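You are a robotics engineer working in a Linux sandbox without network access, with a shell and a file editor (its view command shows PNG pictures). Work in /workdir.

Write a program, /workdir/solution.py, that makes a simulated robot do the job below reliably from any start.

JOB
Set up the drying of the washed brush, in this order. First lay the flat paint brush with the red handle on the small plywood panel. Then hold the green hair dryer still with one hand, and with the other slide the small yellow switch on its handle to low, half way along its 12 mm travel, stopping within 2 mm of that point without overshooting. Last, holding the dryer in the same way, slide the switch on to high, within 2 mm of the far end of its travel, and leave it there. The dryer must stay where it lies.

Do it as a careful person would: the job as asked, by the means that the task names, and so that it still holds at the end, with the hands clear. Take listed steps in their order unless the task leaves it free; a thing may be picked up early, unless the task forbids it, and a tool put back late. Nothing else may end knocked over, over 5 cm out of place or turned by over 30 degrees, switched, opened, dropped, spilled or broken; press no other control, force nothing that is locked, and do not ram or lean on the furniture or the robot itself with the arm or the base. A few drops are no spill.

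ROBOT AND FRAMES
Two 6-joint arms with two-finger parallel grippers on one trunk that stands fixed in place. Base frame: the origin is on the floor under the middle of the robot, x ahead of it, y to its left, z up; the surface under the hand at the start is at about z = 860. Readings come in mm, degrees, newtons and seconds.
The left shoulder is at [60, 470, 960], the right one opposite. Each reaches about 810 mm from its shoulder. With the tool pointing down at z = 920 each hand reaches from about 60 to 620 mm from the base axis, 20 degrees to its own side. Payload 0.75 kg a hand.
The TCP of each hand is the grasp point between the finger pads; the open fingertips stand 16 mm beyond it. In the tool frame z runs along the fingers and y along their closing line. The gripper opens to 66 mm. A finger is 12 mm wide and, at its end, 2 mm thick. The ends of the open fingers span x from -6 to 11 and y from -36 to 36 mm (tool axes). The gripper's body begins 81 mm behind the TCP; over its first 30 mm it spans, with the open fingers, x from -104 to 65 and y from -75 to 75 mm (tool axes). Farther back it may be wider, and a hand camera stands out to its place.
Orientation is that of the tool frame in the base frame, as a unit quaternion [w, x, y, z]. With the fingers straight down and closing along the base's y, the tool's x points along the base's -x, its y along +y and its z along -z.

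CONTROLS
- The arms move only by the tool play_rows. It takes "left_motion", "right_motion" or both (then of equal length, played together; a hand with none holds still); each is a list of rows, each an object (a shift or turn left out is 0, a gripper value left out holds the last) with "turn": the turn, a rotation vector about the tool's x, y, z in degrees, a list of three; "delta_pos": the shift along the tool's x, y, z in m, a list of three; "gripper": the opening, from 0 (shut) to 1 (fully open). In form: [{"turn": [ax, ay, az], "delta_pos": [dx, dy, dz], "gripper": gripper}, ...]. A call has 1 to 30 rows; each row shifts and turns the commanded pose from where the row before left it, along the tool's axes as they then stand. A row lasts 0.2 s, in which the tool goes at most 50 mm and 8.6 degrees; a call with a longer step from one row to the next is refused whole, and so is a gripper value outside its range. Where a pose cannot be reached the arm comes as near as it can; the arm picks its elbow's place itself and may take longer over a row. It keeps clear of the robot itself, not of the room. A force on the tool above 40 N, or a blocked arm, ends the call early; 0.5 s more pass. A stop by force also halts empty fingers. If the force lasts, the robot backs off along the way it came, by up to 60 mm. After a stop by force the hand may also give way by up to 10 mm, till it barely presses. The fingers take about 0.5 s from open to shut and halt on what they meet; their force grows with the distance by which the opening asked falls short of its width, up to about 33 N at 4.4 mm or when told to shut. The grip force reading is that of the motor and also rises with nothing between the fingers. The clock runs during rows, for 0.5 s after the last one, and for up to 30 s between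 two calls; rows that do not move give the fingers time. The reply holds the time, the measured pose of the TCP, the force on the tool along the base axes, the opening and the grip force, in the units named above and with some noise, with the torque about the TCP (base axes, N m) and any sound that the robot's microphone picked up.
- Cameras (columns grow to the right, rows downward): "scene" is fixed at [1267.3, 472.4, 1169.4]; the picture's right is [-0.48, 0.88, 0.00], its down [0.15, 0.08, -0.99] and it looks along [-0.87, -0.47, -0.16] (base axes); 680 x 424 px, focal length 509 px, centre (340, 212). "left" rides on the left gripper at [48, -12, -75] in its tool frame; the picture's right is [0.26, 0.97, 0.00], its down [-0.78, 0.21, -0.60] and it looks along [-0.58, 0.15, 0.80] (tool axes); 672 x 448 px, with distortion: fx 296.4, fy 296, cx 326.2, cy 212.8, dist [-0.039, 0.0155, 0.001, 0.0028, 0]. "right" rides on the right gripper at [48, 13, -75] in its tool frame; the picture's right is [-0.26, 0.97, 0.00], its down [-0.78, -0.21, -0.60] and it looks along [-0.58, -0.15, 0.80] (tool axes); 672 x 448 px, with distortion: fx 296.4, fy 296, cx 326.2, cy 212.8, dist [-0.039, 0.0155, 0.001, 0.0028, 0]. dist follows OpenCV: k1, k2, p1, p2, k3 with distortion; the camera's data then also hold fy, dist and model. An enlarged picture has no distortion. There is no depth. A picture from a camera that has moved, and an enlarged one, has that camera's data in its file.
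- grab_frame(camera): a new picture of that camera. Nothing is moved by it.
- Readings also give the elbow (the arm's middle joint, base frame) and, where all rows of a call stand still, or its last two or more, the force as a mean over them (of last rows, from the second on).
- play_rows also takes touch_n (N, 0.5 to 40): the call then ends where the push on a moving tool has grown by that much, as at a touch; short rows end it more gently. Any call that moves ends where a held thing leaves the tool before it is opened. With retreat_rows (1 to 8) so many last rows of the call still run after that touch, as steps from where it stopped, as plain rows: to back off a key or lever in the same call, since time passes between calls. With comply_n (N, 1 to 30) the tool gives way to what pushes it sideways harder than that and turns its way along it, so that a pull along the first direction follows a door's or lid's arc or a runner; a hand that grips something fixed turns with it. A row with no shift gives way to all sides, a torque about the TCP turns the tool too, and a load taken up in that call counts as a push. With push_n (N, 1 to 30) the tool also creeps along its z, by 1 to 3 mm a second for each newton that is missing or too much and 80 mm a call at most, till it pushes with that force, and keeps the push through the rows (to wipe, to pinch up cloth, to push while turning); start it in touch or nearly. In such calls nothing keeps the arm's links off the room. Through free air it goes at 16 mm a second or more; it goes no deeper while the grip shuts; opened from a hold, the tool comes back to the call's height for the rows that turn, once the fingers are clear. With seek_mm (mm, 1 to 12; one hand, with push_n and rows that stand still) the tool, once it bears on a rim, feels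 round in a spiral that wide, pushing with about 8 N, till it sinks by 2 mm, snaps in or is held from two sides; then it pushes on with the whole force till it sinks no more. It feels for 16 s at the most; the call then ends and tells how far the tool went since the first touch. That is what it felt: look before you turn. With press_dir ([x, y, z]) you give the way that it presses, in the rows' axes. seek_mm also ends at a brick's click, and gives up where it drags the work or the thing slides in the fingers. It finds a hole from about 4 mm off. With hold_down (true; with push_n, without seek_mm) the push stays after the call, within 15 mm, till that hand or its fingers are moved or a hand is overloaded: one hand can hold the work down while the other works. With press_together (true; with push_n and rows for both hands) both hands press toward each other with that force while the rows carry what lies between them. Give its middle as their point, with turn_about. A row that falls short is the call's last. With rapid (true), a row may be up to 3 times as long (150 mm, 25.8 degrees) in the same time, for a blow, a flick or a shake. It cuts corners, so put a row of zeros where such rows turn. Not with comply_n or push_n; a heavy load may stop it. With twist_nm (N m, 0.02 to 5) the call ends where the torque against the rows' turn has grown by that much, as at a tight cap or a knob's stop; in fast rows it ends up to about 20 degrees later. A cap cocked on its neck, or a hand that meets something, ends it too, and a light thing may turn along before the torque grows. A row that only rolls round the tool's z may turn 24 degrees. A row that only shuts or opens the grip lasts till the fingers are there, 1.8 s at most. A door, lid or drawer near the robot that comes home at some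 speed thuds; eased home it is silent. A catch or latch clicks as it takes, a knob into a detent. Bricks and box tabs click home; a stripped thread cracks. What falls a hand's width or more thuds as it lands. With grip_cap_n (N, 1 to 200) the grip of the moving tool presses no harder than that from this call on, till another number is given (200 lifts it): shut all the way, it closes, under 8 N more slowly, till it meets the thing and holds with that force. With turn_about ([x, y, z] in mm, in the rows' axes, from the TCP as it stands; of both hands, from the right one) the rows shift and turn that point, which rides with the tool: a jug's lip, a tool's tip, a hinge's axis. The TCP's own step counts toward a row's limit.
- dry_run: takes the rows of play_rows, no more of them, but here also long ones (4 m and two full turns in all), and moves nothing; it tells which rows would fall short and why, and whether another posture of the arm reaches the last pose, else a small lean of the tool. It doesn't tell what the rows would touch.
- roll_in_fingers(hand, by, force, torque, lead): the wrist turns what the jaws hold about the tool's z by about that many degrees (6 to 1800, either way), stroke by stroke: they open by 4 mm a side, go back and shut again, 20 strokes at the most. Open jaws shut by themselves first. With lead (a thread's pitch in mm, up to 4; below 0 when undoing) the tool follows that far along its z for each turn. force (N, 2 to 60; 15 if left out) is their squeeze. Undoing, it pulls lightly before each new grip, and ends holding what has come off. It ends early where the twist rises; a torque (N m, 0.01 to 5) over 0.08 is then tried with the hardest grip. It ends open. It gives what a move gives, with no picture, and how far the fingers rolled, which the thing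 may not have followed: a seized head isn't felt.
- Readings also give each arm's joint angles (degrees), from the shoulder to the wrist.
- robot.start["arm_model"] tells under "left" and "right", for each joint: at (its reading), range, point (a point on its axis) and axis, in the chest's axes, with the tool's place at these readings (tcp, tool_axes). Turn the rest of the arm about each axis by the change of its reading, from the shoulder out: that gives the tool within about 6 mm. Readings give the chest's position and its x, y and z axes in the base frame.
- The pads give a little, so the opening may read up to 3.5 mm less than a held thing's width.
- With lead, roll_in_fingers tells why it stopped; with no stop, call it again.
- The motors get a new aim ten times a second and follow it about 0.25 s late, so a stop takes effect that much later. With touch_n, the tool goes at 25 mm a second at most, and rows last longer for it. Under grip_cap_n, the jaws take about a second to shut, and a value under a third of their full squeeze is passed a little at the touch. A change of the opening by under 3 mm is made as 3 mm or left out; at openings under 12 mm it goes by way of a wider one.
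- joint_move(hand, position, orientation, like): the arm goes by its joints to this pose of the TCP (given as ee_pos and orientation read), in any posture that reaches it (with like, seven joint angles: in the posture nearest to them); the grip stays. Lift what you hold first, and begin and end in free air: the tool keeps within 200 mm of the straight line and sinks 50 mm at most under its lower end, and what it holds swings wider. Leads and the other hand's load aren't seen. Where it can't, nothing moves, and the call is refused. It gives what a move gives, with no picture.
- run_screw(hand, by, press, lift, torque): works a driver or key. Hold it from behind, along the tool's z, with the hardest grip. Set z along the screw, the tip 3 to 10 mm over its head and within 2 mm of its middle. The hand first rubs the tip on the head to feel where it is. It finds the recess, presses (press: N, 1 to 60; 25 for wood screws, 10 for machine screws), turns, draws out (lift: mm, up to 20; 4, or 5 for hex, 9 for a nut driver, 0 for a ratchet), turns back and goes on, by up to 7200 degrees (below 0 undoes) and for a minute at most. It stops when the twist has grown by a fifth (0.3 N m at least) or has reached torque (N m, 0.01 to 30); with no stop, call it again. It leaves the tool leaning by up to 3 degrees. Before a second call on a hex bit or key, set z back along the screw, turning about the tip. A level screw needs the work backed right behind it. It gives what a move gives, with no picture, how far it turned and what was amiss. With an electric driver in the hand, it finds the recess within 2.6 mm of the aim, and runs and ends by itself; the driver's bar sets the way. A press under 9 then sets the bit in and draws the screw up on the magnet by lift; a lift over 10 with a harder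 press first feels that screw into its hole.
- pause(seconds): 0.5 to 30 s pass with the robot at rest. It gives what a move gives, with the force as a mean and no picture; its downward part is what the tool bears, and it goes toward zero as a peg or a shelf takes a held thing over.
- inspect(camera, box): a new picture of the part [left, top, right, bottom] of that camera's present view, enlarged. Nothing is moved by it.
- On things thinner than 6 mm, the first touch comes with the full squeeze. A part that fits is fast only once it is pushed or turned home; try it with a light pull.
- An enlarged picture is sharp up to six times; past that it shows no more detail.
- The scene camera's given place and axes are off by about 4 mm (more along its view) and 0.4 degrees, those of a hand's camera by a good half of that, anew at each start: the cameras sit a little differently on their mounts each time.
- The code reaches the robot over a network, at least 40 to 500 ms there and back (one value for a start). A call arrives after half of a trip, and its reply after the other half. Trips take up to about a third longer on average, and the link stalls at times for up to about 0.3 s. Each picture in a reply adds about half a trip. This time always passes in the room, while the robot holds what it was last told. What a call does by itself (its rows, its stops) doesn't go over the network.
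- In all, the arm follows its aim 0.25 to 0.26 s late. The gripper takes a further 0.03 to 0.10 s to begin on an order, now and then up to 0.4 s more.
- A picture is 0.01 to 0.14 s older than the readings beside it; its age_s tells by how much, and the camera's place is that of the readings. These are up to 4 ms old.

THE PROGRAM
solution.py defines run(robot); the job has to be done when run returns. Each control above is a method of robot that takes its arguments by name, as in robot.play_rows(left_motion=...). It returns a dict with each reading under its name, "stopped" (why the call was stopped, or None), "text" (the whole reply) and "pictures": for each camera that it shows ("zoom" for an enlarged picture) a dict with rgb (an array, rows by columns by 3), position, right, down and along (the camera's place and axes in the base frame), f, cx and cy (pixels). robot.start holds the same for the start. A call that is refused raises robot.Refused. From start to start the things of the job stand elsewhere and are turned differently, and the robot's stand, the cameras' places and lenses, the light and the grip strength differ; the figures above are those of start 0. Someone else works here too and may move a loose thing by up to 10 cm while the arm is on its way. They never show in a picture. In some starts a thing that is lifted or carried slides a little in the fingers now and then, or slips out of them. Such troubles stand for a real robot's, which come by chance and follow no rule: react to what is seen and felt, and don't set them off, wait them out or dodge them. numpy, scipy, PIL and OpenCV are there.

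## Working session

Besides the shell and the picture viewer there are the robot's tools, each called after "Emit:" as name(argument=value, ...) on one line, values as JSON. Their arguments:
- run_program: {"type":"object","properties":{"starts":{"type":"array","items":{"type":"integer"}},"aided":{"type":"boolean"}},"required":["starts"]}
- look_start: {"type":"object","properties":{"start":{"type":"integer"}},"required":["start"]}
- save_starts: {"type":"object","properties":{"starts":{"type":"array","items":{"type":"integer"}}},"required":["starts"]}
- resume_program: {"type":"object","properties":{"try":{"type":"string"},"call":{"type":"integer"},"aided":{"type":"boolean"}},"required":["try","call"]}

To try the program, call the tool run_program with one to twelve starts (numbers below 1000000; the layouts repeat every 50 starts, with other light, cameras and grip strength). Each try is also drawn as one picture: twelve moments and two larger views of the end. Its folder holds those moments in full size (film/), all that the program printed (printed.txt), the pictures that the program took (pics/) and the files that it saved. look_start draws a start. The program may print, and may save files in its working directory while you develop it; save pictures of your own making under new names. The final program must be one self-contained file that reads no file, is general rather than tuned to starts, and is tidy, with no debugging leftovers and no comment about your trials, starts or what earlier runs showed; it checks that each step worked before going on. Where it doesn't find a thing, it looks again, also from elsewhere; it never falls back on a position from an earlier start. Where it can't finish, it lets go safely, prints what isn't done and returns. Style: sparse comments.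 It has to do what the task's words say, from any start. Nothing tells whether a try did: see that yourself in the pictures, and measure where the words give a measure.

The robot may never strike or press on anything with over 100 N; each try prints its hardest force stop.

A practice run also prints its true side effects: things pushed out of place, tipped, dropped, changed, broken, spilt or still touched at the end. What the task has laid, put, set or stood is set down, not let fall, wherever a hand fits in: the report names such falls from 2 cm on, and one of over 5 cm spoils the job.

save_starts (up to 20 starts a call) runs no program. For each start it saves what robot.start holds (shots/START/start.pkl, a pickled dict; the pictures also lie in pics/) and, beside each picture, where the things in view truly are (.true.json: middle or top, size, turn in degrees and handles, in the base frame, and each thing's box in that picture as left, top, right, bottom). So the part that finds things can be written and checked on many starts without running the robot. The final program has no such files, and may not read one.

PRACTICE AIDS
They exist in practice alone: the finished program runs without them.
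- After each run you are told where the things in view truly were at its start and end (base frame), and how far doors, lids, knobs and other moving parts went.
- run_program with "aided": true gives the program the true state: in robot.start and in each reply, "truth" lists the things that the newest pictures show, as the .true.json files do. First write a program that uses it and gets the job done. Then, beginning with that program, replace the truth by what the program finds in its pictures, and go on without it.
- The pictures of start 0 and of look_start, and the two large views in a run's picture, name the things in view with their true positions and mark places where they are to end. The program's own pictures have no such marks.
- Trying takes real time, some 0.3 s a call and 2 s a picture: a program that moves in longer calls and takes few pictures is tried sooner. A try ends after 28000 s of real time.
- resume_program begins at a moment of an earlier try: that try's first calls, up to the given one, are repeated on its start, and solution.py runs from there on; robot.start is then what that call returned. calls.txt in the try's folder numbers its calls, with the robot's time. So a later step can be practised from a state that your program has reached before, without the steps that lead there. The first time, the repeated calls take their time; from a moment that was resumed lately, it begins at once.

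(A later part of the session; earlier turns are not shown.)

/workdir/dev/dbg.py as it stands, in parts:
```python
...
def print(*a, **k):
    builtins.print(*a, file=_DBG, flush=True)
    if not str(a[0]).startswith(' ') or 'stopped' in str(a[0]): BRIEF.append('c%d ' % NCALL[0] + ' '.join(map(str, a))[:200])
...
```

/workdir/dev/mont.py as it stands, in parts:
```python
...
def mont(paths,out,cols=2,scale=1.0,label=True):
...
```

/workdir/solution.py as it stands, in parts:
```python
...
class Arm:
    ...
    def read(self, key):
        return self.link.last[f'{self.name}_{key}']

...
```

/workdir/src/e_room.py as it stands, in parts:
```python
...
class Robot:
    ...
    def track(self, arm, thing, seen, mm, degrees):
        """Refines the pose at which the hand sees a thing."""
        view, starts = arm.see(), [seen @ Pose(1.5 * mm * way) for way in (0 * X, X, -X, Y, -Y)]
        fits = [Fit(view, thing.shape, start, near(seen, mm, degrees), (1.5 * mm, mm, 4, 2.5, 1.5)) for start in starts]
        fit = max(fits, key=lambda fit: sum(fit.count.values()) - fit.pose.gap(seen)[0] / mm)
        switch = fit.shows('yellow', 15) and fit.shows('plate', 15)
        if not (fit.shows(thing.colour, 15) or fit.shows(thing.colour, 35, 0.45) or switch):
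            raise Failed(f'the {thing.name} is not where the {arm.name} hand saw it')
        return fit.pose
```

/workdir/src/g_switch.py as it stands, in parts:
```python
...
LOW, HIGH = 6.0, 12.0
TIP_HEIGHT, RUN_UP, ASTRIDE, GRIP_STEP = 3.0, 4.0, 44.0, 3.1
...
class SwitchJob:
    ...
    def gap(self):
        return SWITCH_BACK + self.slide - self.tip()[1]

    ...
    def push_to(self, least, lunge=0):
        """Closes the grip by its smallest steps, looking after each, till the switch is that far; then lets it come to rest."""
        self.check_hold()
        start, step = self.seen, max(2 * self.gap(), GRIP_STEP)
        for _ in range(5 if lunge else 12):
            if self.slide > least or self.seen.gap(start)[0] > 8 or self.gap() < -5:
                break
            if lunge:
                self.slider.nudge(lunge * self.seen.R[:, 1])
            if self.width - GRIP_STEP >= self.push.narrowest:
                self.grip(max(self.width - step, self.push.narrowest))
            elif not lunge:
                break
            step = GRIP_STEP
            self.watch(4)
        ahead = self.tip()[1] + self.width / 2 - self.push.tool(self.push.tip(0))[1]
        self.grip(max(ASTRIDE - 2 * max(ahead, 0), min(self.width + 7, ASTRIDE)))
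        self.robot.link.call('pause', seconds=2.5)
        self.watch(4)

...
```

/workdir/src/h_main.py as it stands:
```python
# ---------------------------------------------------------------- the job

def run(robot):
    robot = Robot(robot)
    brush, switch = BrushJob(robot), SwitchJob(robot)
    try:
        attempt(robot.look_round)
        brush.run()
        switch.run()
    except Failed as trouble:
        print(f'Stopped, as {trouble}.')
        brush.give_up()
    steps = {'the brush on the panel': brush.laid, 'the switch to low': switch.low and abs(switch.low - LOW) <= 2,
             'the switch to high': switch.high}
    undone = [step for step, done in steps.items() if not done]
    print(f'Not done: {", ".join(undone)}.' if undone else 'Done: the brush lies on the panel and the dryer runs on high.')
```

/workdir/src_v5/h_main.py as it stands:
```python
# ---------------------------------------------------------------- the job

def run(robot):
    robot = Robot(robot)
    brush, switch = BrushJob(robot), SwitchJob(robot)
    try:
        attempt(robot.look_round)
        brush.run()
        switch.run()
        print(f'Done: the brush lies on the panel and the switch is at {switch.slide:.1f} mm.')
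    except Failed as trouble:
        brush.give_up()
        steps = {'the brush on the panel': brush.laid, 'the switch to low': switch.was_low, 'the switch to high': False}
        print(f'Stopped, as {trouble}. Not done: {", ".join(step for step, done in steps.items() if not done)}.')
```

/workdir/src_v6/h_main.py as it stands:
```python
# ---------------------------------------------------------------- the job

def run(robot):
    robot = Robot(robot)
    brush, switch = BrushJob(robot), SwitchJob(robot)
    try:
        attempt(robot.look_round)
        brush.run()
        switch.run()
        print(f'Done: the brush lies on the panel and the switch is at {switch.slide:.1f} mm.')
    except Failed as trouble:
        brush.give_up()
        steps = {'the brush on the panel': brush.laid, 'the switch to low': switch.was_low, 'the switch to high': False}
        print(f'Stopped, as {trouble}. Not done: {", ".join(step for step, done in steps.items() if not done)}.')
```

```bash
cd /workdir && ls runs/026_start105/pics | grep png | tr '\n' ' '; ls runs/026_start105/film; cat dev/mont.py
```

```text
000_left.png 000_right.png 000_scene.png 001_scene.png 005_right.png 009_left.png 012_left.png 016_right.png 017_scene.png 019_right.png 022_right.png 026_right.png 050_left.png 059_left.png 064_left.png 076_scene.png 096_left.png 097_scene.png 101_right.png 103_right.png 107_left.png 110_left.png 117_left.png 127_scene.png 129_right.png 131_right.png 135_left.png 138_left.png 141_left.png 169_right.png 170_zoom.png 175_zoom.png 178_zoom.png 187_zoom.png 189_zoom.png 191_zoom.png 193_zoom.png 195_zoom.png 199_zoom.png 202_zoom.png 205_zoom.png 208_zoom.png 212_zoom.png 00_0s.png
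01_25s.png
02_46s.png
03_69s.png
04_89s.png
05_116s.png
06_130s.png
07_160s.png
08_199s.png
09_243s.png
10_286s.png
11_342s.png
import sys
from PIL import Image, ImageDraw
def mont(paths,out,cols=2,scale=1.0,label=True):
    ims=[Image.open(p).convert('RGB') if isinstance(p,str) else p for p in paths]
    w=int(max(i.size[0] for i in ims)*scale);h=int(max(i.size[1] for i in ims)*scale)
    rows=(len(ims)+cols-1)//cols
    M=Image.new('RGB',(w*cols,h*rows))
    for k,im in enumerate(ims):
        im=im.resize((int(im.size[0]*scale),int(im.size[1]*scale)),Image.LANCZOS)
        if label and isinstance(paths[k],str): ImageDraw.Draw(im).text((3,3),'/'.join(paths[k].split('/')[-3:]),fill=(255,255,0))
        M.paste(im,((k%cols)*w,(k//cols)*h))
    M.save(out)
if __name__=='__main__':
    mont(sys.argv[3:],'/tmp/m.png',int(sys.argv[1]),float(sys.argv[2]))
```

```bash
cd /workdir && python3 dev/mont.py 2 0.9 runs/026_start105/pics/{110,117,138,141}_left.png runs/027_start205/f024*.jpg runs/027_start205/f029*.jpg
```

```text
(no output)
```

View /tmp/m.png

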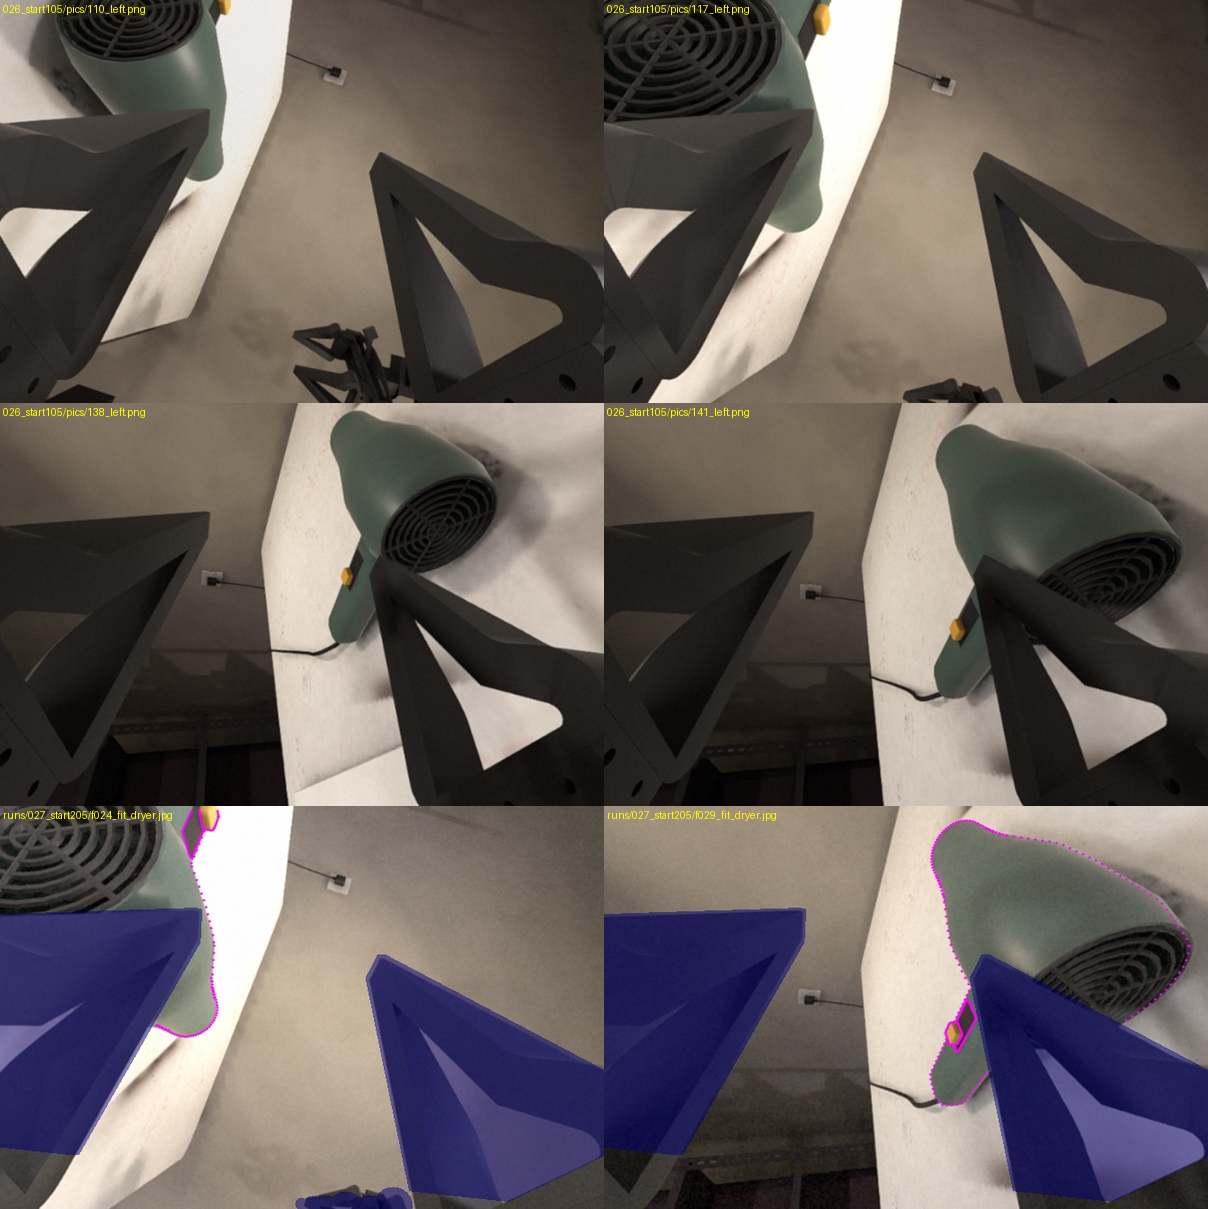

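```bash
cd /workdir && sed -i "s/switch = fit.shows('yellow', 15) and fit.shows('plate', 15)$/switch = fit.shows('yellow', 15) and fit.shows('plate', 15, 0.4)/" src/e_room.py && grep -n "switch = fit" src/e_room.py && ./build.sh src/h_main.py nodbg && cp solution.py /tmp/final_candidate.py
```

```text
179:        switch = fit.shows('yellow', 15) and fit.shows('plate', 15, 0.4)
1410 solution.py
```

Emit:
run_program(starts=[20,21,22,23,24,25,26,27,28,29])

```text
start 20: the program ran to its end; ended at 219 s after 153 calls; force stops 0; side effects: none; picture: runs/028_start20/film.png
truly, at the start (base frame, mm): paint brush middle [526.0, -357.0, 868.0], turned 36.0 degrees; plywood painting panel middle [444.0, 305.0, 869.0], turned 45.0 degrees; hair dryer middle [508.0, -112.0, 891.0], turned 103.0 degrees; hair dryer switch middle [514.0, -68.0, 910.0], slid to -0.0 (shut 0.0, open 12.0)
truly, at the end (base frame, mm): paint brush middle [428.0, 334.0, 886.0], turned -134.0 degrees; plywood painting panel middle [431.0, 342.0, 869.0], turned 49.0 degrees; hair dryer middle [508.0, -111.0, 891.0], turned 102.0 degrees; hair dryer switch middle [503.0, -70.0, 912.0], slid to 12.0 (shut 0.0, open 12.0)
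truly, parts that move: hair dryer switch slides from 0 (shut) to 12 (open) mm: -0 at the start, -0 to 12 on the way, 12 at the end; hair dryer impeller turns from 0 (shut) to 360 (open) degrees: -1.3 at the start, -1.3 to -1.3 on the way, -1.3 at the end
The switch rests at 4.5 mm.
The switch rests at 12.1 mm.
Done: the brush lies on the panel and the dryer runs on high.

start 21: the program ran to its end; ended at 237 s after 142 calls; force stops 0; side effects: none; picture: runs/028_start21/film.png
truly, at the start (base frame, mm): paint brush middle [453.0, -377.0, 868.0], turned 151.0 degrees; plywood painting panel middle [442.0, 181.0, 869.0], turned 160.0 degrees; hair dryer middle [370.0, -118.0, 891.0], turned 10.0 degrees; hair dryer switch middle [414.0, -126.0, 910.0], slid to -0.0 (shut 0.0, open 12.0); hair dryer impeller middle [415.0, -44.0, 900.0], turned to -0.6 degrees (shut 0.0, open 360.0)
truly, at the end (base frame, mm): paint brush middle [442.0, 183.0, 886.0], turned 161.0 degrees; plywood painting panel middle [442.0, 184.0, 869.0], turned 160.0 degrees; hair dryer middle [365.0, -118.0, 888.0], turned 9.0 degrees; hair dryer switch middle [403.0, -116.0, 915.0], slid to 12.0 (shut 0.0, open 12.0)
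truly, parts that move: hair dryer switch slides from 0 (shut) to 12 (open) mm: -0 at the start, -0 to 12 on the way, 12 at the end; hair dryer impeller turns from 0 (shut) to 360 (open) degrees: -0.6 at the start, -0.6 to 236245 on the way, 236245 at the end
The switch rests at 5.1 mm.
The switch rests at 12.1 mm.
Done: the brush lies on the panel and the dryer runs on high.

start 22: the program ran to its end; ended at 282 s after 183 calls; force stops 0; side effects: none; picture: runs/028_start22/film.png
truly, at the start (base frame, mm): paint brush middle [432.0, -373.0, 868.0], turned -100.0 degrees; plywood painting panel middle [453.0, 275.0, 869.0], turned -106.0 degrees; hair dryer middle [469.0, -105.0, 888.0], turned -85.0 degrees; hair dryer switch middle [457.0, -145.0, 914.0], slid to -0.0 (shut 0.0, open 12.0)
truly, at the end (base frame, mm): paint brush middle [454.0, 264.0, 886.0], turned -95.0 degrees; plywood painting panel middle [452.0, 275.0, 869.0], turned -106.0 degrees; hair dryer middle [470.0, -105.0, 888.0], turned -85.0 degrees; hair dryer switch middle [469.0, -144.0, 915.0], slid to 12.0 (shut 0.0, open 12.0); spray can cap middle [635.0, 550.0, 1034.0], turned -80.0 degrees; black spray can middle [635.0, 550.0, 943.0], turned -80.0 degrees; hair dryer impeller middle [540.0, -153.0, 906.0], turned to 297875.7 degrees (shut 0.0, open 360.0); spray can cap middle [770.0, 515.0, 1034.0], turned -105.0 degrees
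truly, parts that move: hair dryer switch slides from 0 (shut) to 12 (open) mm: -0 at the start, -0 to 12 on the way, 12 at the end; hair dryer impeller turns from 0 (shut) to 360 (open) degrees: -1.8 at the start, -1.8 to 297876 on the way, 297876 at the end; spray nozzle slides from 0 (shut) to 3 (open) mm: -0 at the start, -0 to -0 on the way, -0 at the end
Brush: the right arm was stopped: stopped in row 5 (right hand): the held thing left the tool; the commanded pose is now the measured one.
The switch rests at 5.0 mm.
The switch rests at 11.9 mm.
Done: the brush lies on the panel and the dryer runs on high.

start 23: the program ran to its end; ended at 205 s after 147 calls; force stops 0; side effects: none; picture: runs/028_start23/film.png
truly, at the start (base frame, mm): paint brush middle [537.0, -322.0, 868.0], turned 18.0 degrees; plywood painting panel middle [448.0, 279.0, 869.0], turned -20.0 degrees; hair dryer middle [448.0, -60.0, 891.0], turned 114.0 degrees; hair dryer switch middle [445.0, -15.0, 910.0], slid to -0.0 (shut 0.0, open 12.0)
truly, at the end (base frame, mm): paint brush middle [447.0, 284.0, 886.0], turned 137.0 degrees; plywood painting panel middle [447.0, 278.0, 869.0], turned -20.0 degrees; hair dryer middle [447.0, -59.0, 891.0], turned 113.0 degrees; hair dryer switch middle [434.0, -19.0, 912.0], slid to 12.0 (shut 0.0, open 12.0); spray can cap middle [635.0, 500.0, 1034.0], turned -80.0 degrees; black spray can middle [635.0, 500.0, 943.0], turned -80.0 degrees; spray can cap middle [770.0, 465.0, 1034.0], turned -105.0 degrees
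truly, parts that move: hair dryer switch slides from 0 (shut) to 12 (open) mm: -0 at the start, -0 to 12 on the way, 12 at the end
The switch rests at 4.8 mm.
The switch rests at 12.0 mm.
Done: the brush lies on the panel and the dryer runs on high.

start 24: the program ran to its end; ended at 197 s after 142 calls; force stops 0; side effects: none; picture: runs/028_start24/film.png
truly, at the start (base frame, mm): paint brush middle [496.0, -431.0, 868.0], turned -39.0 degrees; plywood painting panel middle [426.0, 237.0, 869.0], turned 153.0 degrees; hair dryer middle [459.0, -115.0, 891.0], turned 55.0 degrees; hair dryer switch middle [496.0, -90.0, 911.0], slid to -0.0 (shut 0.0, open 12.0); hair dryer impeller middle [437.0, -32.0, 900.0], turned to -1.6 degrees (shut 0.0, open 360.0)
truly, at the end (base frame, mm): paint brush middle [426.0, 240.0, 886.0], turned -40.0 degrees; plywood painting panel middle [427.0, 239.0, 869.0], turned 153.0 degrees; hair dryer middle [457.0, -116.0, 891.0], turned 54.0 degrees; hair dryer switch middle [485.0, -85.0, 912.0], slid to 12.0 (shut 0.0, open 12.0); spray can cap middle [635.0, 500.0, 1034.0], turned -80.0 degrees
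truly, parts that move: hair dryer switch slides from 0 (shut) to 12 (open) mm: -0 at the start, -0 to 12 on the way, 12 at the end; hair dryer impeller turns from 0 (shut) to 360 (open) degrees: -1.6 at the start, -1.6 to 195132 on the way, 195132 at the end
The switch rests at 5.8 mm.
The switch rests at 12.0 mm.
Done: the brush lies on the panel and the dryer runs on high.

start 25: the program ran to its end; ended at 356 s after 210 calls; force stops 0; side effects: none; picture: runs/028_start25/film.png
truly, at the start (base frame, mm): paint brush middle [554.0, -420.0, 868.0], turned 145.0 degrees; plywood painting panel middle [521.0, 125.0, 869.0], turned -83.0 degrees; hair dryer middle [532.0, -169.0, 891.0], turned 104.0 degrees; hair dryer switch middle [537.0, -125.0, 910.0], slid to -0.0 (shut 0.0, open 12.0); spray can cap middle [685.0, 500.0, 1034.0], turned -80.0 degrees; spray nozzle middle [647.0, 672.0, 1008.0], slid to -0.0 (shut 0.0, open 3.0); black spray can middle [685.0, 500.0, 943.0], turned -80.0 degrees; webbing spray can middle [647.0, 672.0, 929.0], turned -53.0 degrees; spray can cap middle [820.0, 465.0, 1034.0], turned -105.0 degrees; extractor fan pull cord middle [-148.0, -799.0, 1385.0], slid to -0.0 (shut 0.0, open 12.0)
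truly, at the end (base frame, mm): paint brush middle [518.0, 125.0, 886.0], turned -81.0 degrees; plywood painting panel middle [513.0, 125.0, 869.0], turned -82.0 degrees; hair dryer middle [527.0, -171.0, 891.0], turned 104.0 degrees; hair dryer switch middle [521.0, -129.0, 912.0], slid to 12.0 (shut 0.0, open 12.0); spray can cap middle [685.0, 500.0, 1034.0], turned -80.0 degrees; black spray can middle [685.0, 500.0, 943.0], turned -80.0 degrees; webbing spray can middle [647.0, 672.0, 929.0], turned -53.0 degrees
truly, parts that move: hair dryer switch slides from 0 (shut) to 12 (open) mm: -0 at the start, -0 to 12 on the way, 12 at the end; spray nozzle slides from 0 (shut) to 3 (open) mm: -0 at the start, -0 to -0 on the way, -0 at the end; extractor fan pull cord slides from 0 (shut) to 12 (open) mm: -0 at the start, -0 to -0 on the way, -0 at the end
The switch rests at 4.9 mm.
Switch: the switch is not in sight.
The switch rests at 12.0 mm.
Done: the brush lies on the panel and the dryer runs on high.

start 26: the program ran to its end; ended at 264 s after 174 calls; force stops 0; side effects: none; picture: runs/028_start26/film.png
truly, at the start (base frame, mm): paint brush middle [439.0, -408.0, 868.0], turned -76.0 degrees; plywood painting panel middle [457.0, 225.0, 869.0], turned -109.0 degrees; hair dryer middle [436.0, -109.0, 891.0], turned 50.0 degrees; hair dryer impeller middle [421.0, -24.0, 900.0], turned to -1.5 degrees (shut 0.0, open 360.0)
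truly, at the end (base frame, mm): paint brush middle [461.0, 232.0, 886.0], turned 83.0 degrees; plywood painting panel middle [458.0, 225.0, 869.0], turned -109.0 degrees; hair dryer middle [432.0, -110.0, 891.0], turned 47.0 degrees; hair dryer switch middle [463.0, -81.0, 912.0], slid to 12.0 (shut 0.0, open 12.0); spray can cap middle [635.0, 500.0, 1034.0], turned -80.0 degrees; black spray can middle [635.0, 500.0, 943.0], turned -80.0 degrees; spray nozzle middle [597.0, 672.0, 1008.0], slid to -0.0 (shut 0.0, open 3.0); webbing spray can middle [597.0, 672.0, 929.0], turned -53.0 degrees; spray can cap middle [770.0, 465.0, 1034.0], turned -105.0 degrees
truly, parts that move: hair dryer impeller turns from 0 (shut) to 360 (open) degrees: -1.5 at the start, -1.5 to 231996 on the way, 231996 at the end; hair dryer switch slides from 0 (shut) to 12 (open) mm: -0 at the start, -0 to 12 on the way, 12 at the end; spray nozzle slides from 0 (shut) to 3 (open) mm: -0 at the start, -0 to -0 on the way, -0 at the end
Switch: the left hand does not get to its place.
The switch rests at 5.7 mm.
The switch rests at 12.0 mm.
Done: the brush lies on the panel and the dryer runs on high.

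start 27: the program ran to its end; ended at 264 s after 146 calls; force stops 0; side effects: none; picture: runs/028_start27/film.png
truly, at the start (base frame, mm): paint brush middle [494.0, -411.0, 868.0], turned 179.0 degrees; plywood painting panel middle [456.0, 300.0, 869.0], turned 0.0 degrees; hair dryer middle [394.0, -67.0, 888.0], turned -14.0 degrees; hair dryer switch middle [427.0, -91.0, 914.0], slid to -0.0 (shut 0.0, open 12.0); hair dryer impeller middle [462.0, -17.0, 906.0], turned to -1.4 degrees (shut 0.0, open 360.0)
truly, at the end (base frame, mm): paint brush middle [452.0, 289.0, 886.0], turned 178.0 degrees; plywood painting panel middle [456.0, 300.0, 869.0], turned 0.0 degrees; hair dryer middle [394.0, -68.0, 888.0], turned -14.0 degrees; hair dryer switch middle [430.0, -81.0, 915.0], slid to 12.0 (shut 0.0, open 12.0)
truly, parts that move: hair dryer switch slides from 0 (shut) to 12 (open) mm: -0 at the start, -0 to 12 on the way, 12 at the end; hair dryer impeller turns from 0 (shut) to 360 (open) degrees: -1.4 at the start, -1.5 to 297516 on the way, 297516 at the end
The switch rests at 6.6 mm.
The switch rests at 12.0 mm.
Done: the brush lies on the panel and the dryer runs on high.

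start 28: the program ran to its end; ended at 220 s after 139 calls; force stops 0; side effects: none; picture: runs/028_start28/film.png
truly, at the start (base frame, mm): paint brush middle [533.0, -438.0, 868.0], turned -58.0 degrees; plywood painting panel middle [429.0, 216.0, 869.0], turned 165.0 degrees; hair dryer middle [457.0, -67.0, 892.0], turned -134.0 degrees; hair dryer switch middle [416.0, -87.0, 911.0], slid to -0.0 (shut 0.0, open 12.0)
truly, at the end (base frame, mm): paint brush middle [425.0, 225.0, 886.0], turned 166.0 degrees; plywood painting panel middle [428.0, 214.0, 869.0], turned 166.0 degrees; hair dryer middle [453.0, -70.0, 892.0], turned -129.0 degrees; hair dryer switch middle [424.0, -100.0, 912.0], slid to 12.0 (shut 0.0, open 12.0); hair dryer impeller middle [469.0, -154.0, 900.0], turned to 279876.9 degrees (shut 0.0, open 360.0)
truly, parts that move: hair dryer switch slides from 0 (shut) to 12 (open) mm: -0 at the start, -0 to 12 on the way, 12 at the end; hair dryer impeller turns from 0 (shut) to 360 (open) degrees: -0.7 at the start, -0.7 to 279877 on the way, 279877 at the end
The switch rests at 7.6 mm.
The switch rests at 12.0 mm.
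Done: the brush lies on the panel and the dryer runs on high.

start 29: the program ran to its end; ended at 238 s after 161 calls; force stops 0; side effects: none; picture: runs/028_start29/film.png
truly, at the start (base frame, mm): paint brush middle [432.0, -365.0, 868.0], turned -42.0 degrees; plywood painting panel middle [487.0, 232.0, 869.0], turned 100.0 degrees; hair dryer middle [455.0, -152.0, 891.0], turned 88.0 degrees; hair dryer switch middle [472.0, -110.0, 911.0], slid to -0.0 (shut 0.0, open 12.0)
truly, at the end (base frame, mm): paint brush middle [488.0, 241.0, 886.0], turned -74.0 degrees; plywood painting panel middle [477.0, 230.0, 869.0], turned 102.0 degrees; hair dryer middle [454.0, -151.0, 891.0], turned 87.0 degrees; hair dryer switch middle [460.0, -109.0, 912.0], slid to 12.0 (shut 0.0, open 12.0); hair dryer impeller middle [391.0, -92.0, 900.0], turned to 261083.9 degrees (shut 0.0, open 360.0)
truly, parts that move: hair dryer switch slides from 0 (shut) to 12 (open) mm: -0 at the start, -0 to 12 on the way, 12 at the end; hair dryer impeller turns from 0 (shut) to 360 (open) degrees: -1.6 at the start, -1.6 to 261084 on the way, 261084 at the end
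The switch rests at 6.9 mm.
The switch rests at 12.0 mm.
Done: the brush lies on the panel and the dryer runs on high.
```

View /workdir/runs/028_start20/film.png

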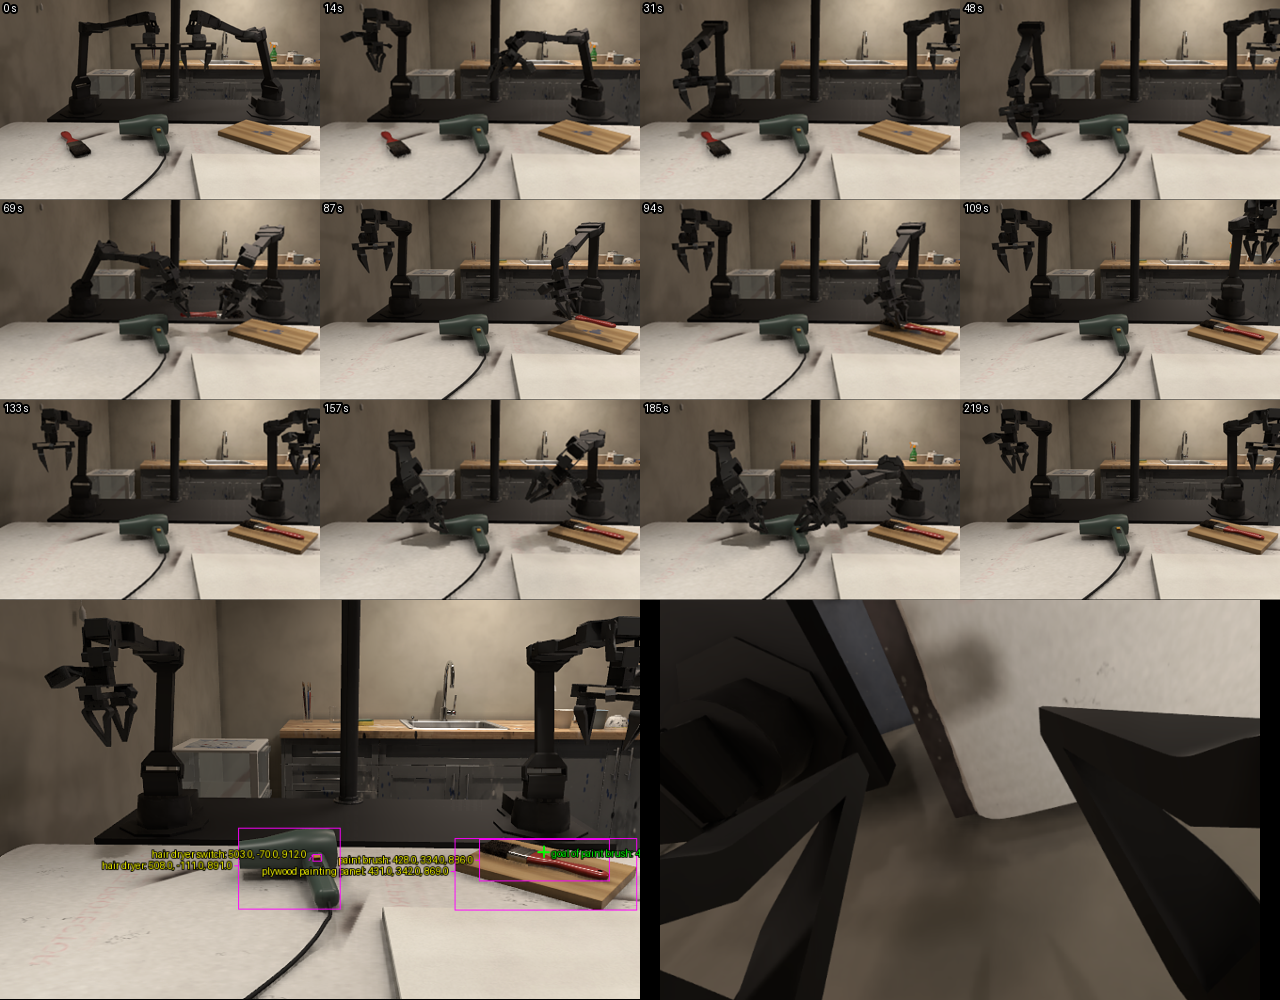

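```bash
cd /workdir && for s in 20 25 26 28; do echo $s; ls runs/028_start$s/pics | grep png | tr '\n' ' '; echo; grep -n pause runs/028_start$s/calls.txt; done
```

```text
20
000_left.png 000_right.png 000_scene.png 001_scene.png 003_left.png 007_left.png 010_left.png 014_right.png 015_scene.png 017_right.png 021_right.png 024_right.png 048_left.png 050_left.png 055_left.png 067_scene.png 069_scene.png 090_left.png 091_scene.png 095_right.png 099_left.png 103_right.png 107_right.png 123_left.png 124_zoom.png 127_zoom.png 132_zoom.png 136_zoom.png 138_zoom.png 140_zoom.png 142_zoom.png 145_zoom.png 147_zoom.png 149_zoom.png 153_zoom.png 156_zoom.png 159_zoom.png 162_zoom.png 166_zoom.png 169_zoom.png 171_zoom.png 
128:128 185.4 s pause
143:143 201.3 s pause
25
000_left.png 000_right.png 000_scene.png 001_scene.png 005_left.png 007_left.png 011_right.png 012_scene.png 014_right.png 018_right.png 023_right.png 054_left.png 056_left.png 061_left.png 071_scene.png 094_left.png 095_scene.png 099_right.png 103_left.png 107_left.png 111_left.png 141_right.png 142_zoom.png 146_zoom.png 153_zoom.png 156_zoom.png 158_zoom.png 160_zoom.png 163_zoom.png 165_zoom.png 168_zoom.png 172_zoom.png 175_zoom.png 178_zoom.png 188_scene.png 190_right.png 194_left.png 196_left.png 200_left.png 228_right.png 229_zoom.png 233_zoom.png 236_zoom.png 
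141:141 231.4 s pause
150:150 244.8 s pause
26
000_left.png 000_right.png 000_scene.png 001_scene.png 003_left.png 005_left.png 008_right.png 012_left.png 014_left.png 018_right.png 019_scene.png 021_right.png 026_right.png 029_right.png 055_left.png 057_left.png 061_left.png 072_scene.png 092_left.png 093_scene.png 097_right.png 101_left.png 104_left.png 107_left.png 130_scene.png 132_right.png 136_left.png 139_left.png 142_left.png 154_right.png 155_zoom.png 160_zoom.png 163_zoom.png 166_zoom.png 168_zoom.png 170_zoom.png 172_zoom.png 175_zoom.png 177_zoom.png 180_zoom.png 183_zoom.png 187_zoom.png 190_zoom.png 192_zoom.png 
153:153 229.9 s pause
162:162 240.8 s pause
28
000_left.png 000_right.png 000_scene.png 001_scene.png 003_left.png 005_right.png 008_right.png 012_left.png 014_left.png 018_right.png 019_scene.png 021_right.png 026_right.png 030_right.png 053_left.png 055_left.png 058_left.png 072_scene.png 089_left.png 090_scene.png 094_right.png 098_left.png 102_left.png 105_left.png 119_right.png 120_zoom.png 124_zoom.png 127_zoom.png 131_zoom.png 134_zoom.png 136_zoom.png 138_zoom.png 142_zoom.png 145_zoom.png 148_zoom.png 152_zoom.png 155_zoom.png 
119:119 187.9 s pause
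128:128 198.8 s pause
```

```bash
cd /workdir && ls runs/028_start20/film; python3 dev/mont.py 2 0.95 runs/028_start20/film/03* runs/028_start20/film/04* runs/028_start20/pics/{015_scene,067_scene,048_left,055_left}.png
```

```text
00_0s.png
01_14s.png
02_31s.png
03_48s.png
04_69s.png
05_87s.png
06_94s.png
07_109s.png
08_133s.png
09_157s.png
10_185s.png
11_219s.png
```

View /tmp/m.png

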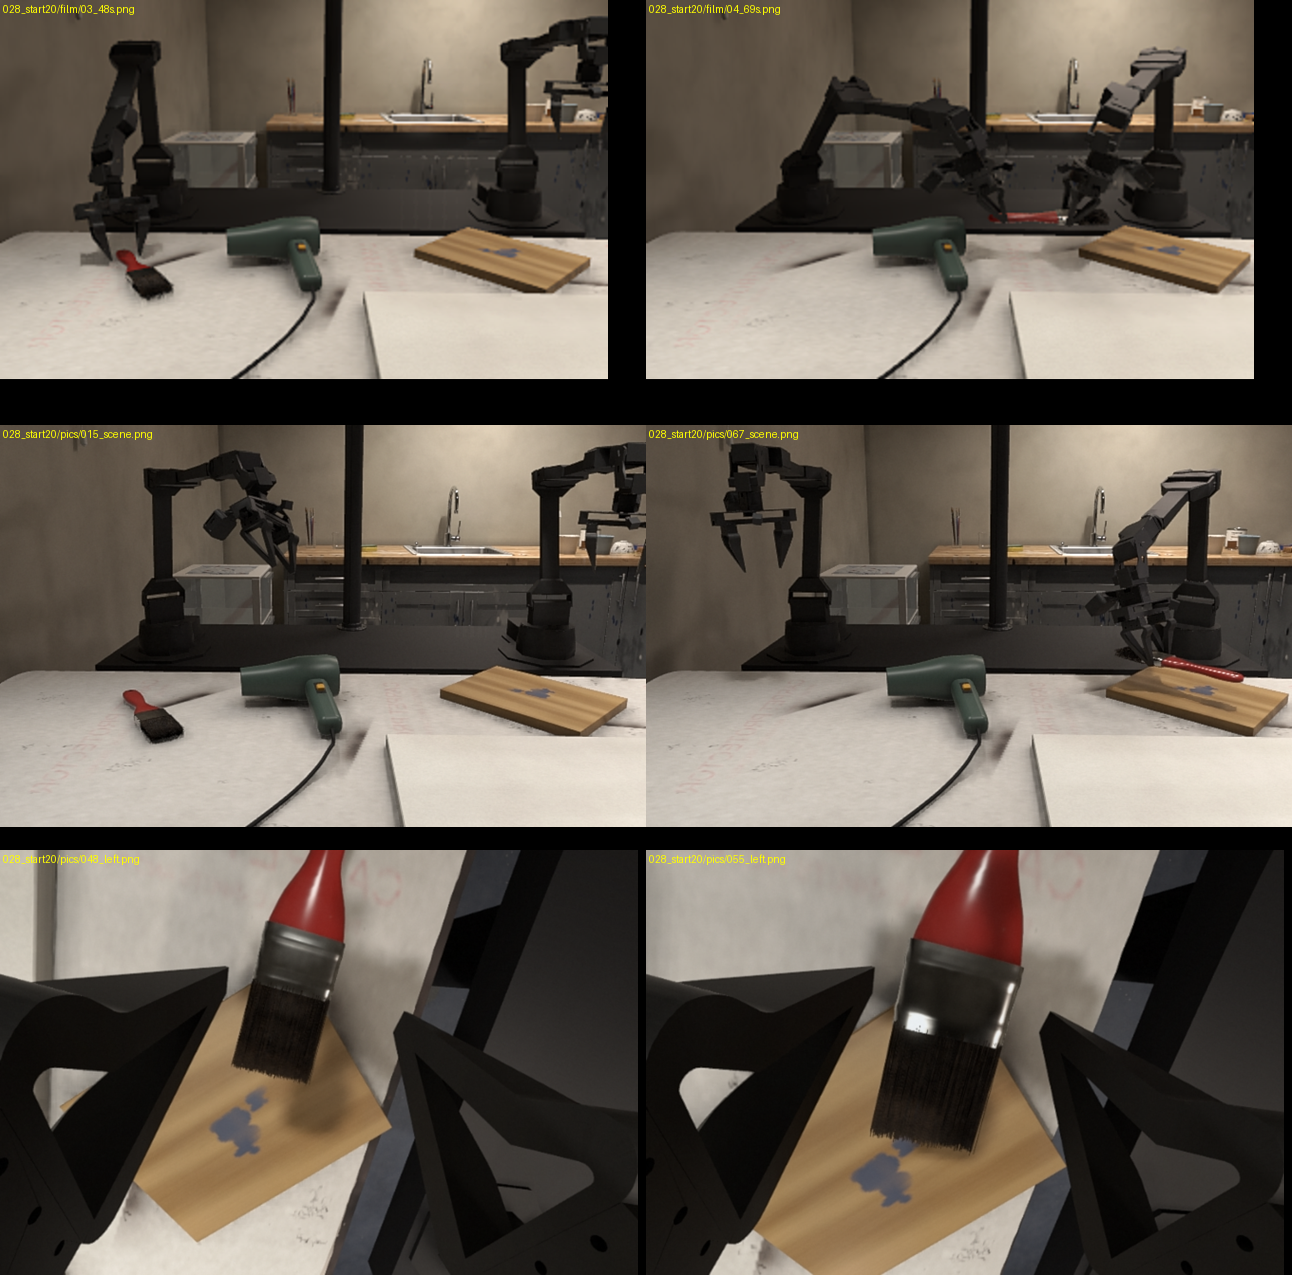

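```bash
cd /workdir && cat > dev/rests.py <<'E'
import sys,glob,os
from PIL import Image, ImageDraw
sys.path.insert(0,'dev'); from mont import mont
def rests(d):
    calls=[l.split() for l in open(d+'/calls.txt') if l.strip()]
    pics=sorted(p for p in glob.glob(d+'/pics/*.png') if not os.path.basename(p).startswith('000'))
    k=0; out=[]
    for i,c in enumerate(calls):
        if c[3] in ('grab_frame','inspect'):
            if calls[i-1][3]=='pause': out.append(pics[k])
            k+=1
    assert k==len(pics),(k,len(pics))
    return out
if __name__=='__main__':
    P=[]
    for d in sys.argv[1:]:
        r=rests(d); print(d,[os.path.basename(p) for p in r]); P+=r
    mont(P,'/tmp/m.png',5,0.45)
E
python3 dev/rests.py runs/028_start2?
```

```text
runs/028_start20 ['153_zoom.png', '169_zoom.png']
runs/028_start21 ['149_zoom.png', '159_zoom.png']
runs/028_start22 ['191_zoom.png', '201_zoom.png']
runs/028_start23 ['149_zoom.png', '162_zoom.png']
runs/028_start24 ['147_zoom.png', '153_zoom.png']
runs/028_start25 ['168_zoom.png', '178_zoom.png']
runs/028_start26 ['180_zoom.png', '190_zoom.png']
runs/028_start27 ['152_zoom.png', '162_zoom.png']
runs/028_start28 ['142_zoom.png', '152_zoom.png']
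runs/028_start29 ['141_zoom.png', '169_zoom.png', '179_zoom.png']
```

View /tmp/m.png

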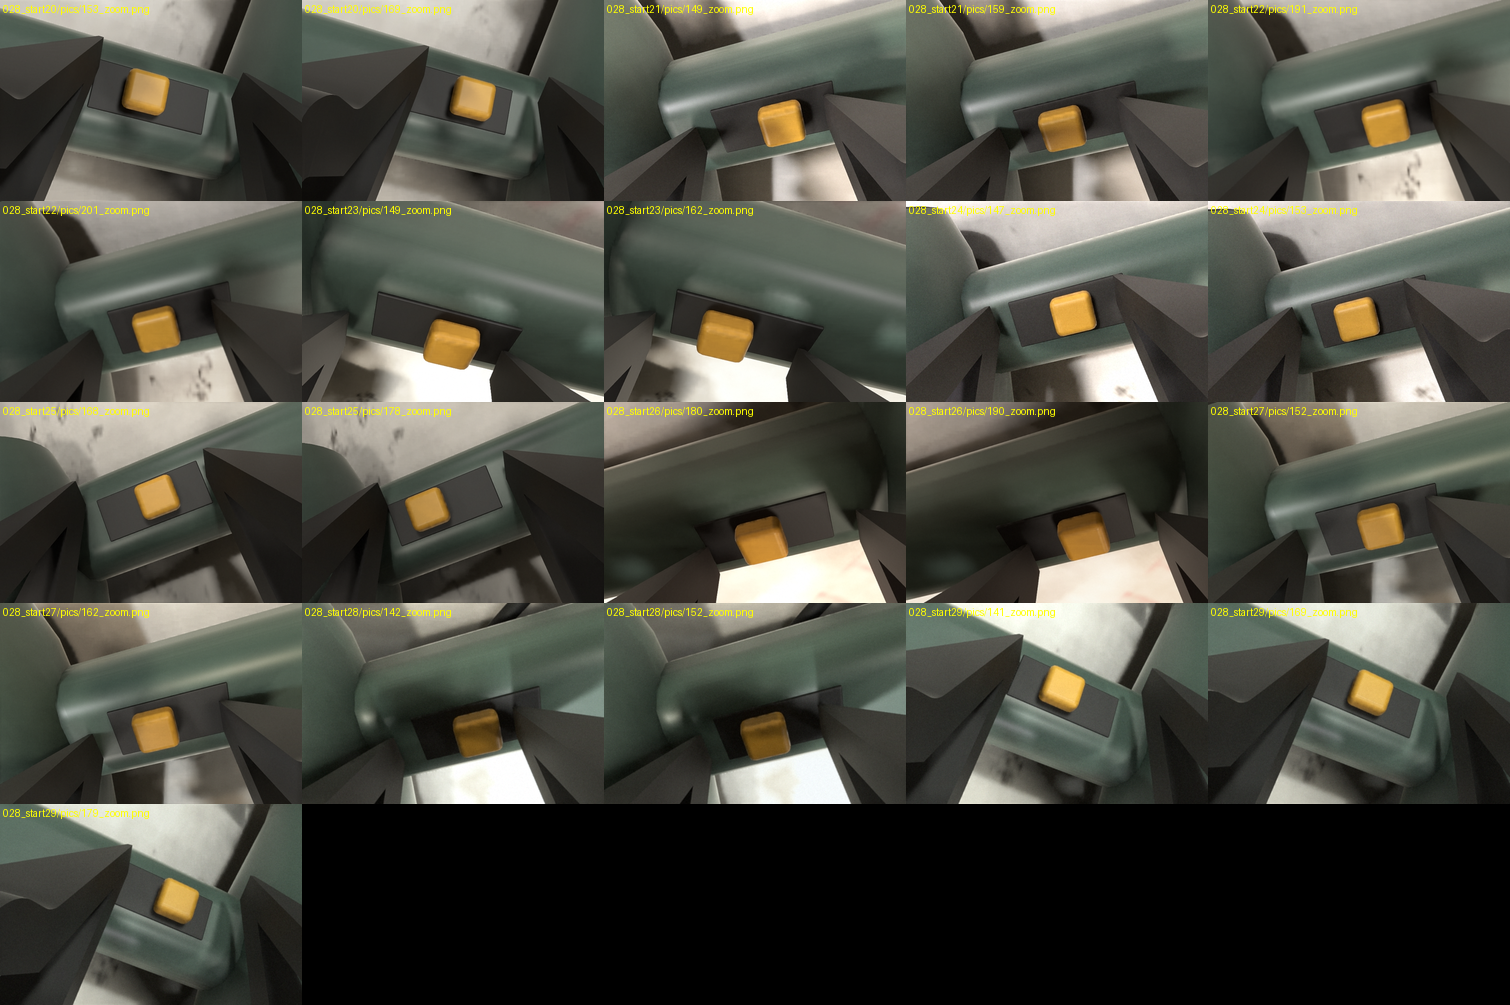

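```bash
cd /workdir && python3 dev/mont.py 3 0.7 runs/028_start28/pics/{127,131,134,136,138,142}_zoom.png; sed -n 104,122p runs/028_start28/calls.txt; cat runs/028_start28/pics/138_zoom.json; cat dev/replay.py | head -50
```

```text
104 171.6 s inspect
105 172.9 s play_rows
106 173.7 s play_rows
107 173.9 s inspect
108 175.0 s play_rows
109 175.8 s play_rows
110 176.6 s play_rows
111 176.7 s inspect
112 178.6 s play_rows
113 178.7 s inspect
114 180.7 s play_rows
115 180.8 s inspect
116 182.4 s play_rows
117 182.6 s inspect
118 184.8 s play_rows
119 187.9 s pause
120 188.1 s inspect
121 189.1 s play_rows
122 190.8 s play_rows
{"position": [379.0, -127.8, 994.5], "right": [-0.5275, 0.8442, -0.0953], "down": [0.582, 0.4407, 0.6834], "along": [0.619, 0.305, -0.7238], "f": 679.3, "cx": 330.3, "cy": 415.1, "age_s": 0.05}exec(open('/workdir/dev/util.py').read())
import re,glob,os
def seqs(run):
    txt=open(f'/workdir/runs/{run}/dbg.txt').read()
    lens={}
    for m in re.finditer(r'learn .*? (left|right) .* lens \[(.*?)\]',txt): lens[m[1]]=np.array(m[2].split(),float)
    log=load(run); out=[]; white={}
    for e in log:
        if e['cam'] in lens and not e['zoom'] and e['cam'] not in white: white[e['cam']]=white_of(e['pic']['rgb'])
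    cur=None
    for e in log:
        if not e['zoom']: cur=None; continue
        if cur is None: cur=[]; out.append(cur)
        h=e['cam']; tool=toolpose(e); v=View(e['pic'],white[h]); L=tool.inv@v.camera
        v.camera=tool@Pose(lens[h],L.R); w=e['state'][h+'_gripper_width']
        v.hide(placed(fingers(w,62),tool),int(1+v.f/100))
        cur.append((v,w,e['truth']['hair dryer switch']['now'],true_poses(e['truth'])['dryer'],tool))
    return out
def first(v,t):
    fits=[Fit([v],DRYER,t.shifted(d),near(t,15,3),(12,8,4,2,1)) for d in [0*X,8*X,-8*X,8*Y,-8*Y]]
    return max(fits,key=lambda f:f.count.get('yellow',0)+f.count.get('plate',0))
def watch0(v,seen,slide,reach=4,deg=1,mm=4,shape=DRYER):
    fit = Fit([v], shape, seen, near(seen, mm, deg), (reach, reach / 2), slide)
    fits = [Fit([v], shape, fit.pose, near(seen, mm, deg), (2, 1, 0.5), s) for s in (fit.slide,)]
    return max(fits, key=lambda fit: fit.count.get('yellow', 0) + fit.count.get('plate', 0))
```

View /tmp/m.png

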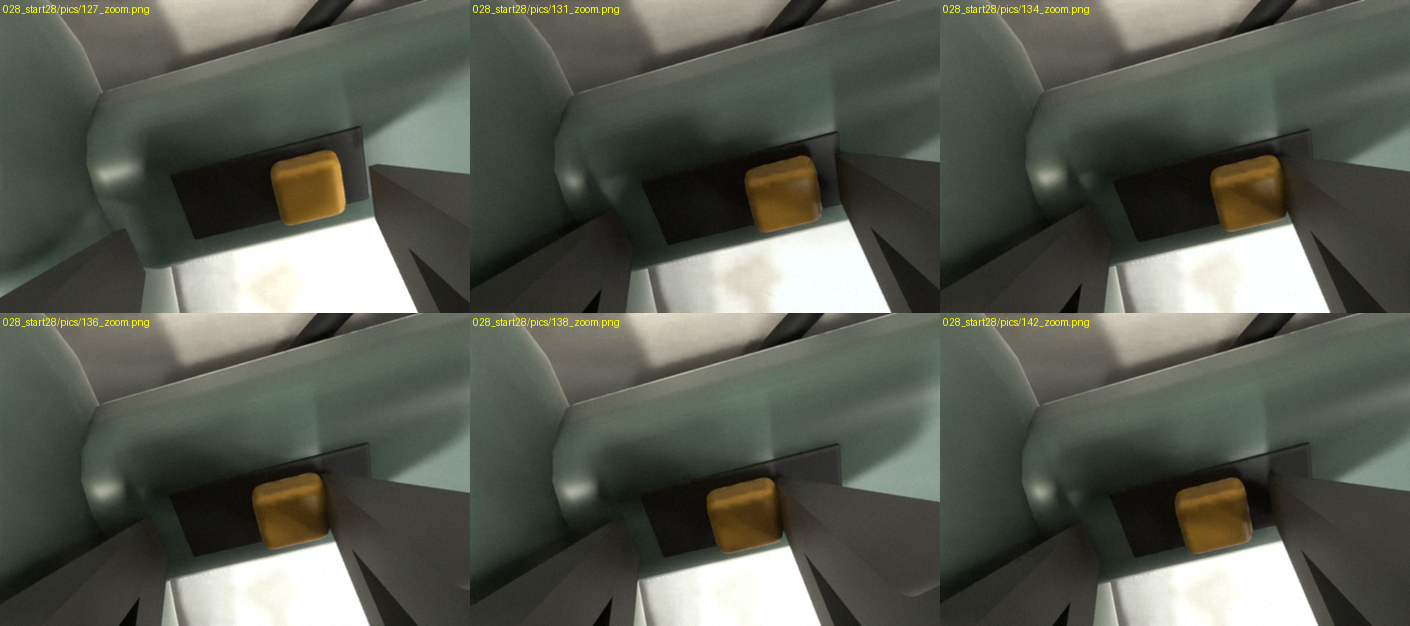

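```bash
cd /workdir && python3 - <<'E'
import glob,re
rows=[]
for d in sorted(glob.glob('runs/02[2-7]_*/dbg.txt')):
    seq=[];done=False
    for l in open(d):
        if l.startswith(' watch'):
            m=re.search(r'w ([\d.]+)/.* s ([-\d.]+) true ([-\d.]+) off ([-\d.]+)',l)
            if m: seq.append(tuple(map(float,m.groups())))
        if l.startswith(' push_to'):
            if seq and seq[-1][2]>=4.2 and seq[-1][2]<9:
                t=[s[2] for s in seq[:-1]][-4:]
                rows.append((t[-1]-t[-2],d[5:-8],t,seq[-1][2])); break
            seq=[]
for r in sorted(rows,reverse=True)[:16]: print('%.1f'%r[0],*r[1:])
print(len(rows), sorted(r[3] for r in rows))
E
```

```text
3.3 022_start11 [0.5, 1.5, 2.1, 5.4] 5.5
3.0 027_start105 [0.4, 1.6, 3.4, 6.4] 6.4
2.8 023_start61 [-0.0, -0.0, 1.9, 4.7] 4.7
2.8 025_start112 [1.4, 2.4, 4.0, 6.8] 6.8
2.8 022_start13 [0.1, 1.9, 3.8, 6.6] 6.7
2.7 024_start63 [0.7, 1.9, 4.4, 7.1] 7.1
2.6 023_start50 [0.4, 2.2, 4.4, 7.0] 7.1
2.5 022_start6 [0.1, 1.5, 2.5, 5.0] 5.0
2.4 025_start102 [-0.0, 1.4, 3.0, 5.4] 5.5
2.4 023_start51 [0.1, 1.0, 2.5, 4.9] 4.9
2.4 023_start60 [0.8, 1.4, 2.6, 5.0] 5.1
2.3 025_start100 [0.1, 1.3, 2.6, 4.9] 4.9
2.2 025_start113 [0.5, 1.7, 3.8, 6.0] 6.0
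2.2 025_start103 [-0.0, 1.1, 2.6, 4.8] 4.7
2.2 024_start64 [0.8, 1.8, 3.1, 5.3] 5.4
2.1 025_start104 [0.7, 1.9, 3.3, 5.4] 5.4
49 [4.3, 4.5, 4.6, 4.6, 4.7, 4.7, 4.7, 4.9, 4.9, 4.9, 4.9, 5.0, 5.0, 5.1, 5.1, 5.1, 5.2, 5.2, 5.2, 5.2, 5.3, 5.4, 5.4, 5.4, 5.4, 5.4, 5.5, 5.5, 5.5, 5.6, 5.6, 5.6, 5.6, 5.7, 5.7, 5.7, 5.8, 5.9, 6.0, 6.0, 6.0, 6.1, 6.3, 6.4, 6.7, 6.8, 7.1, 7.1, 7.9]
```

```bash
cd /workdir && cp solution.py /workdir/dev/solution_028.py && python3 - <<'E'
def sub(p, a, b):
    s=open(p).read(); assert s.count(a)==1, (p,a,s.count(a))
    open(p,'w').write(s.replace(a,b))
p='src/g_switch.py'
sub(p,"""        start, step = self.seen, max(2 * self.gap(), GRIP_STEP)
        for _ in range(5 if lunge else 12):
            if self.slide > least or self.seen.gap(start)[0] > 8 or self.gap() < -5:
""","""        start, before = self.seen, self.slide
        step = max(self.gap() + min(self.gap(), GRIP_STEP), GRIP_STEP)
        for _ in range(5 if lunge else 12):
            next_too_far = not lunge and 2 * self.slide - before > LOW + 1.3
            if self.slide > least or next_too_far or self.seen.gap(start)[0] > 8 or self.gap() < -5:
""")
sub(p,"""            step = GRIP_STEP
""","""            step, before = GRIP_STEP, self.slide
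""")
E
./build.sh src/h_main.py
```

```text
1517 solution.py
```

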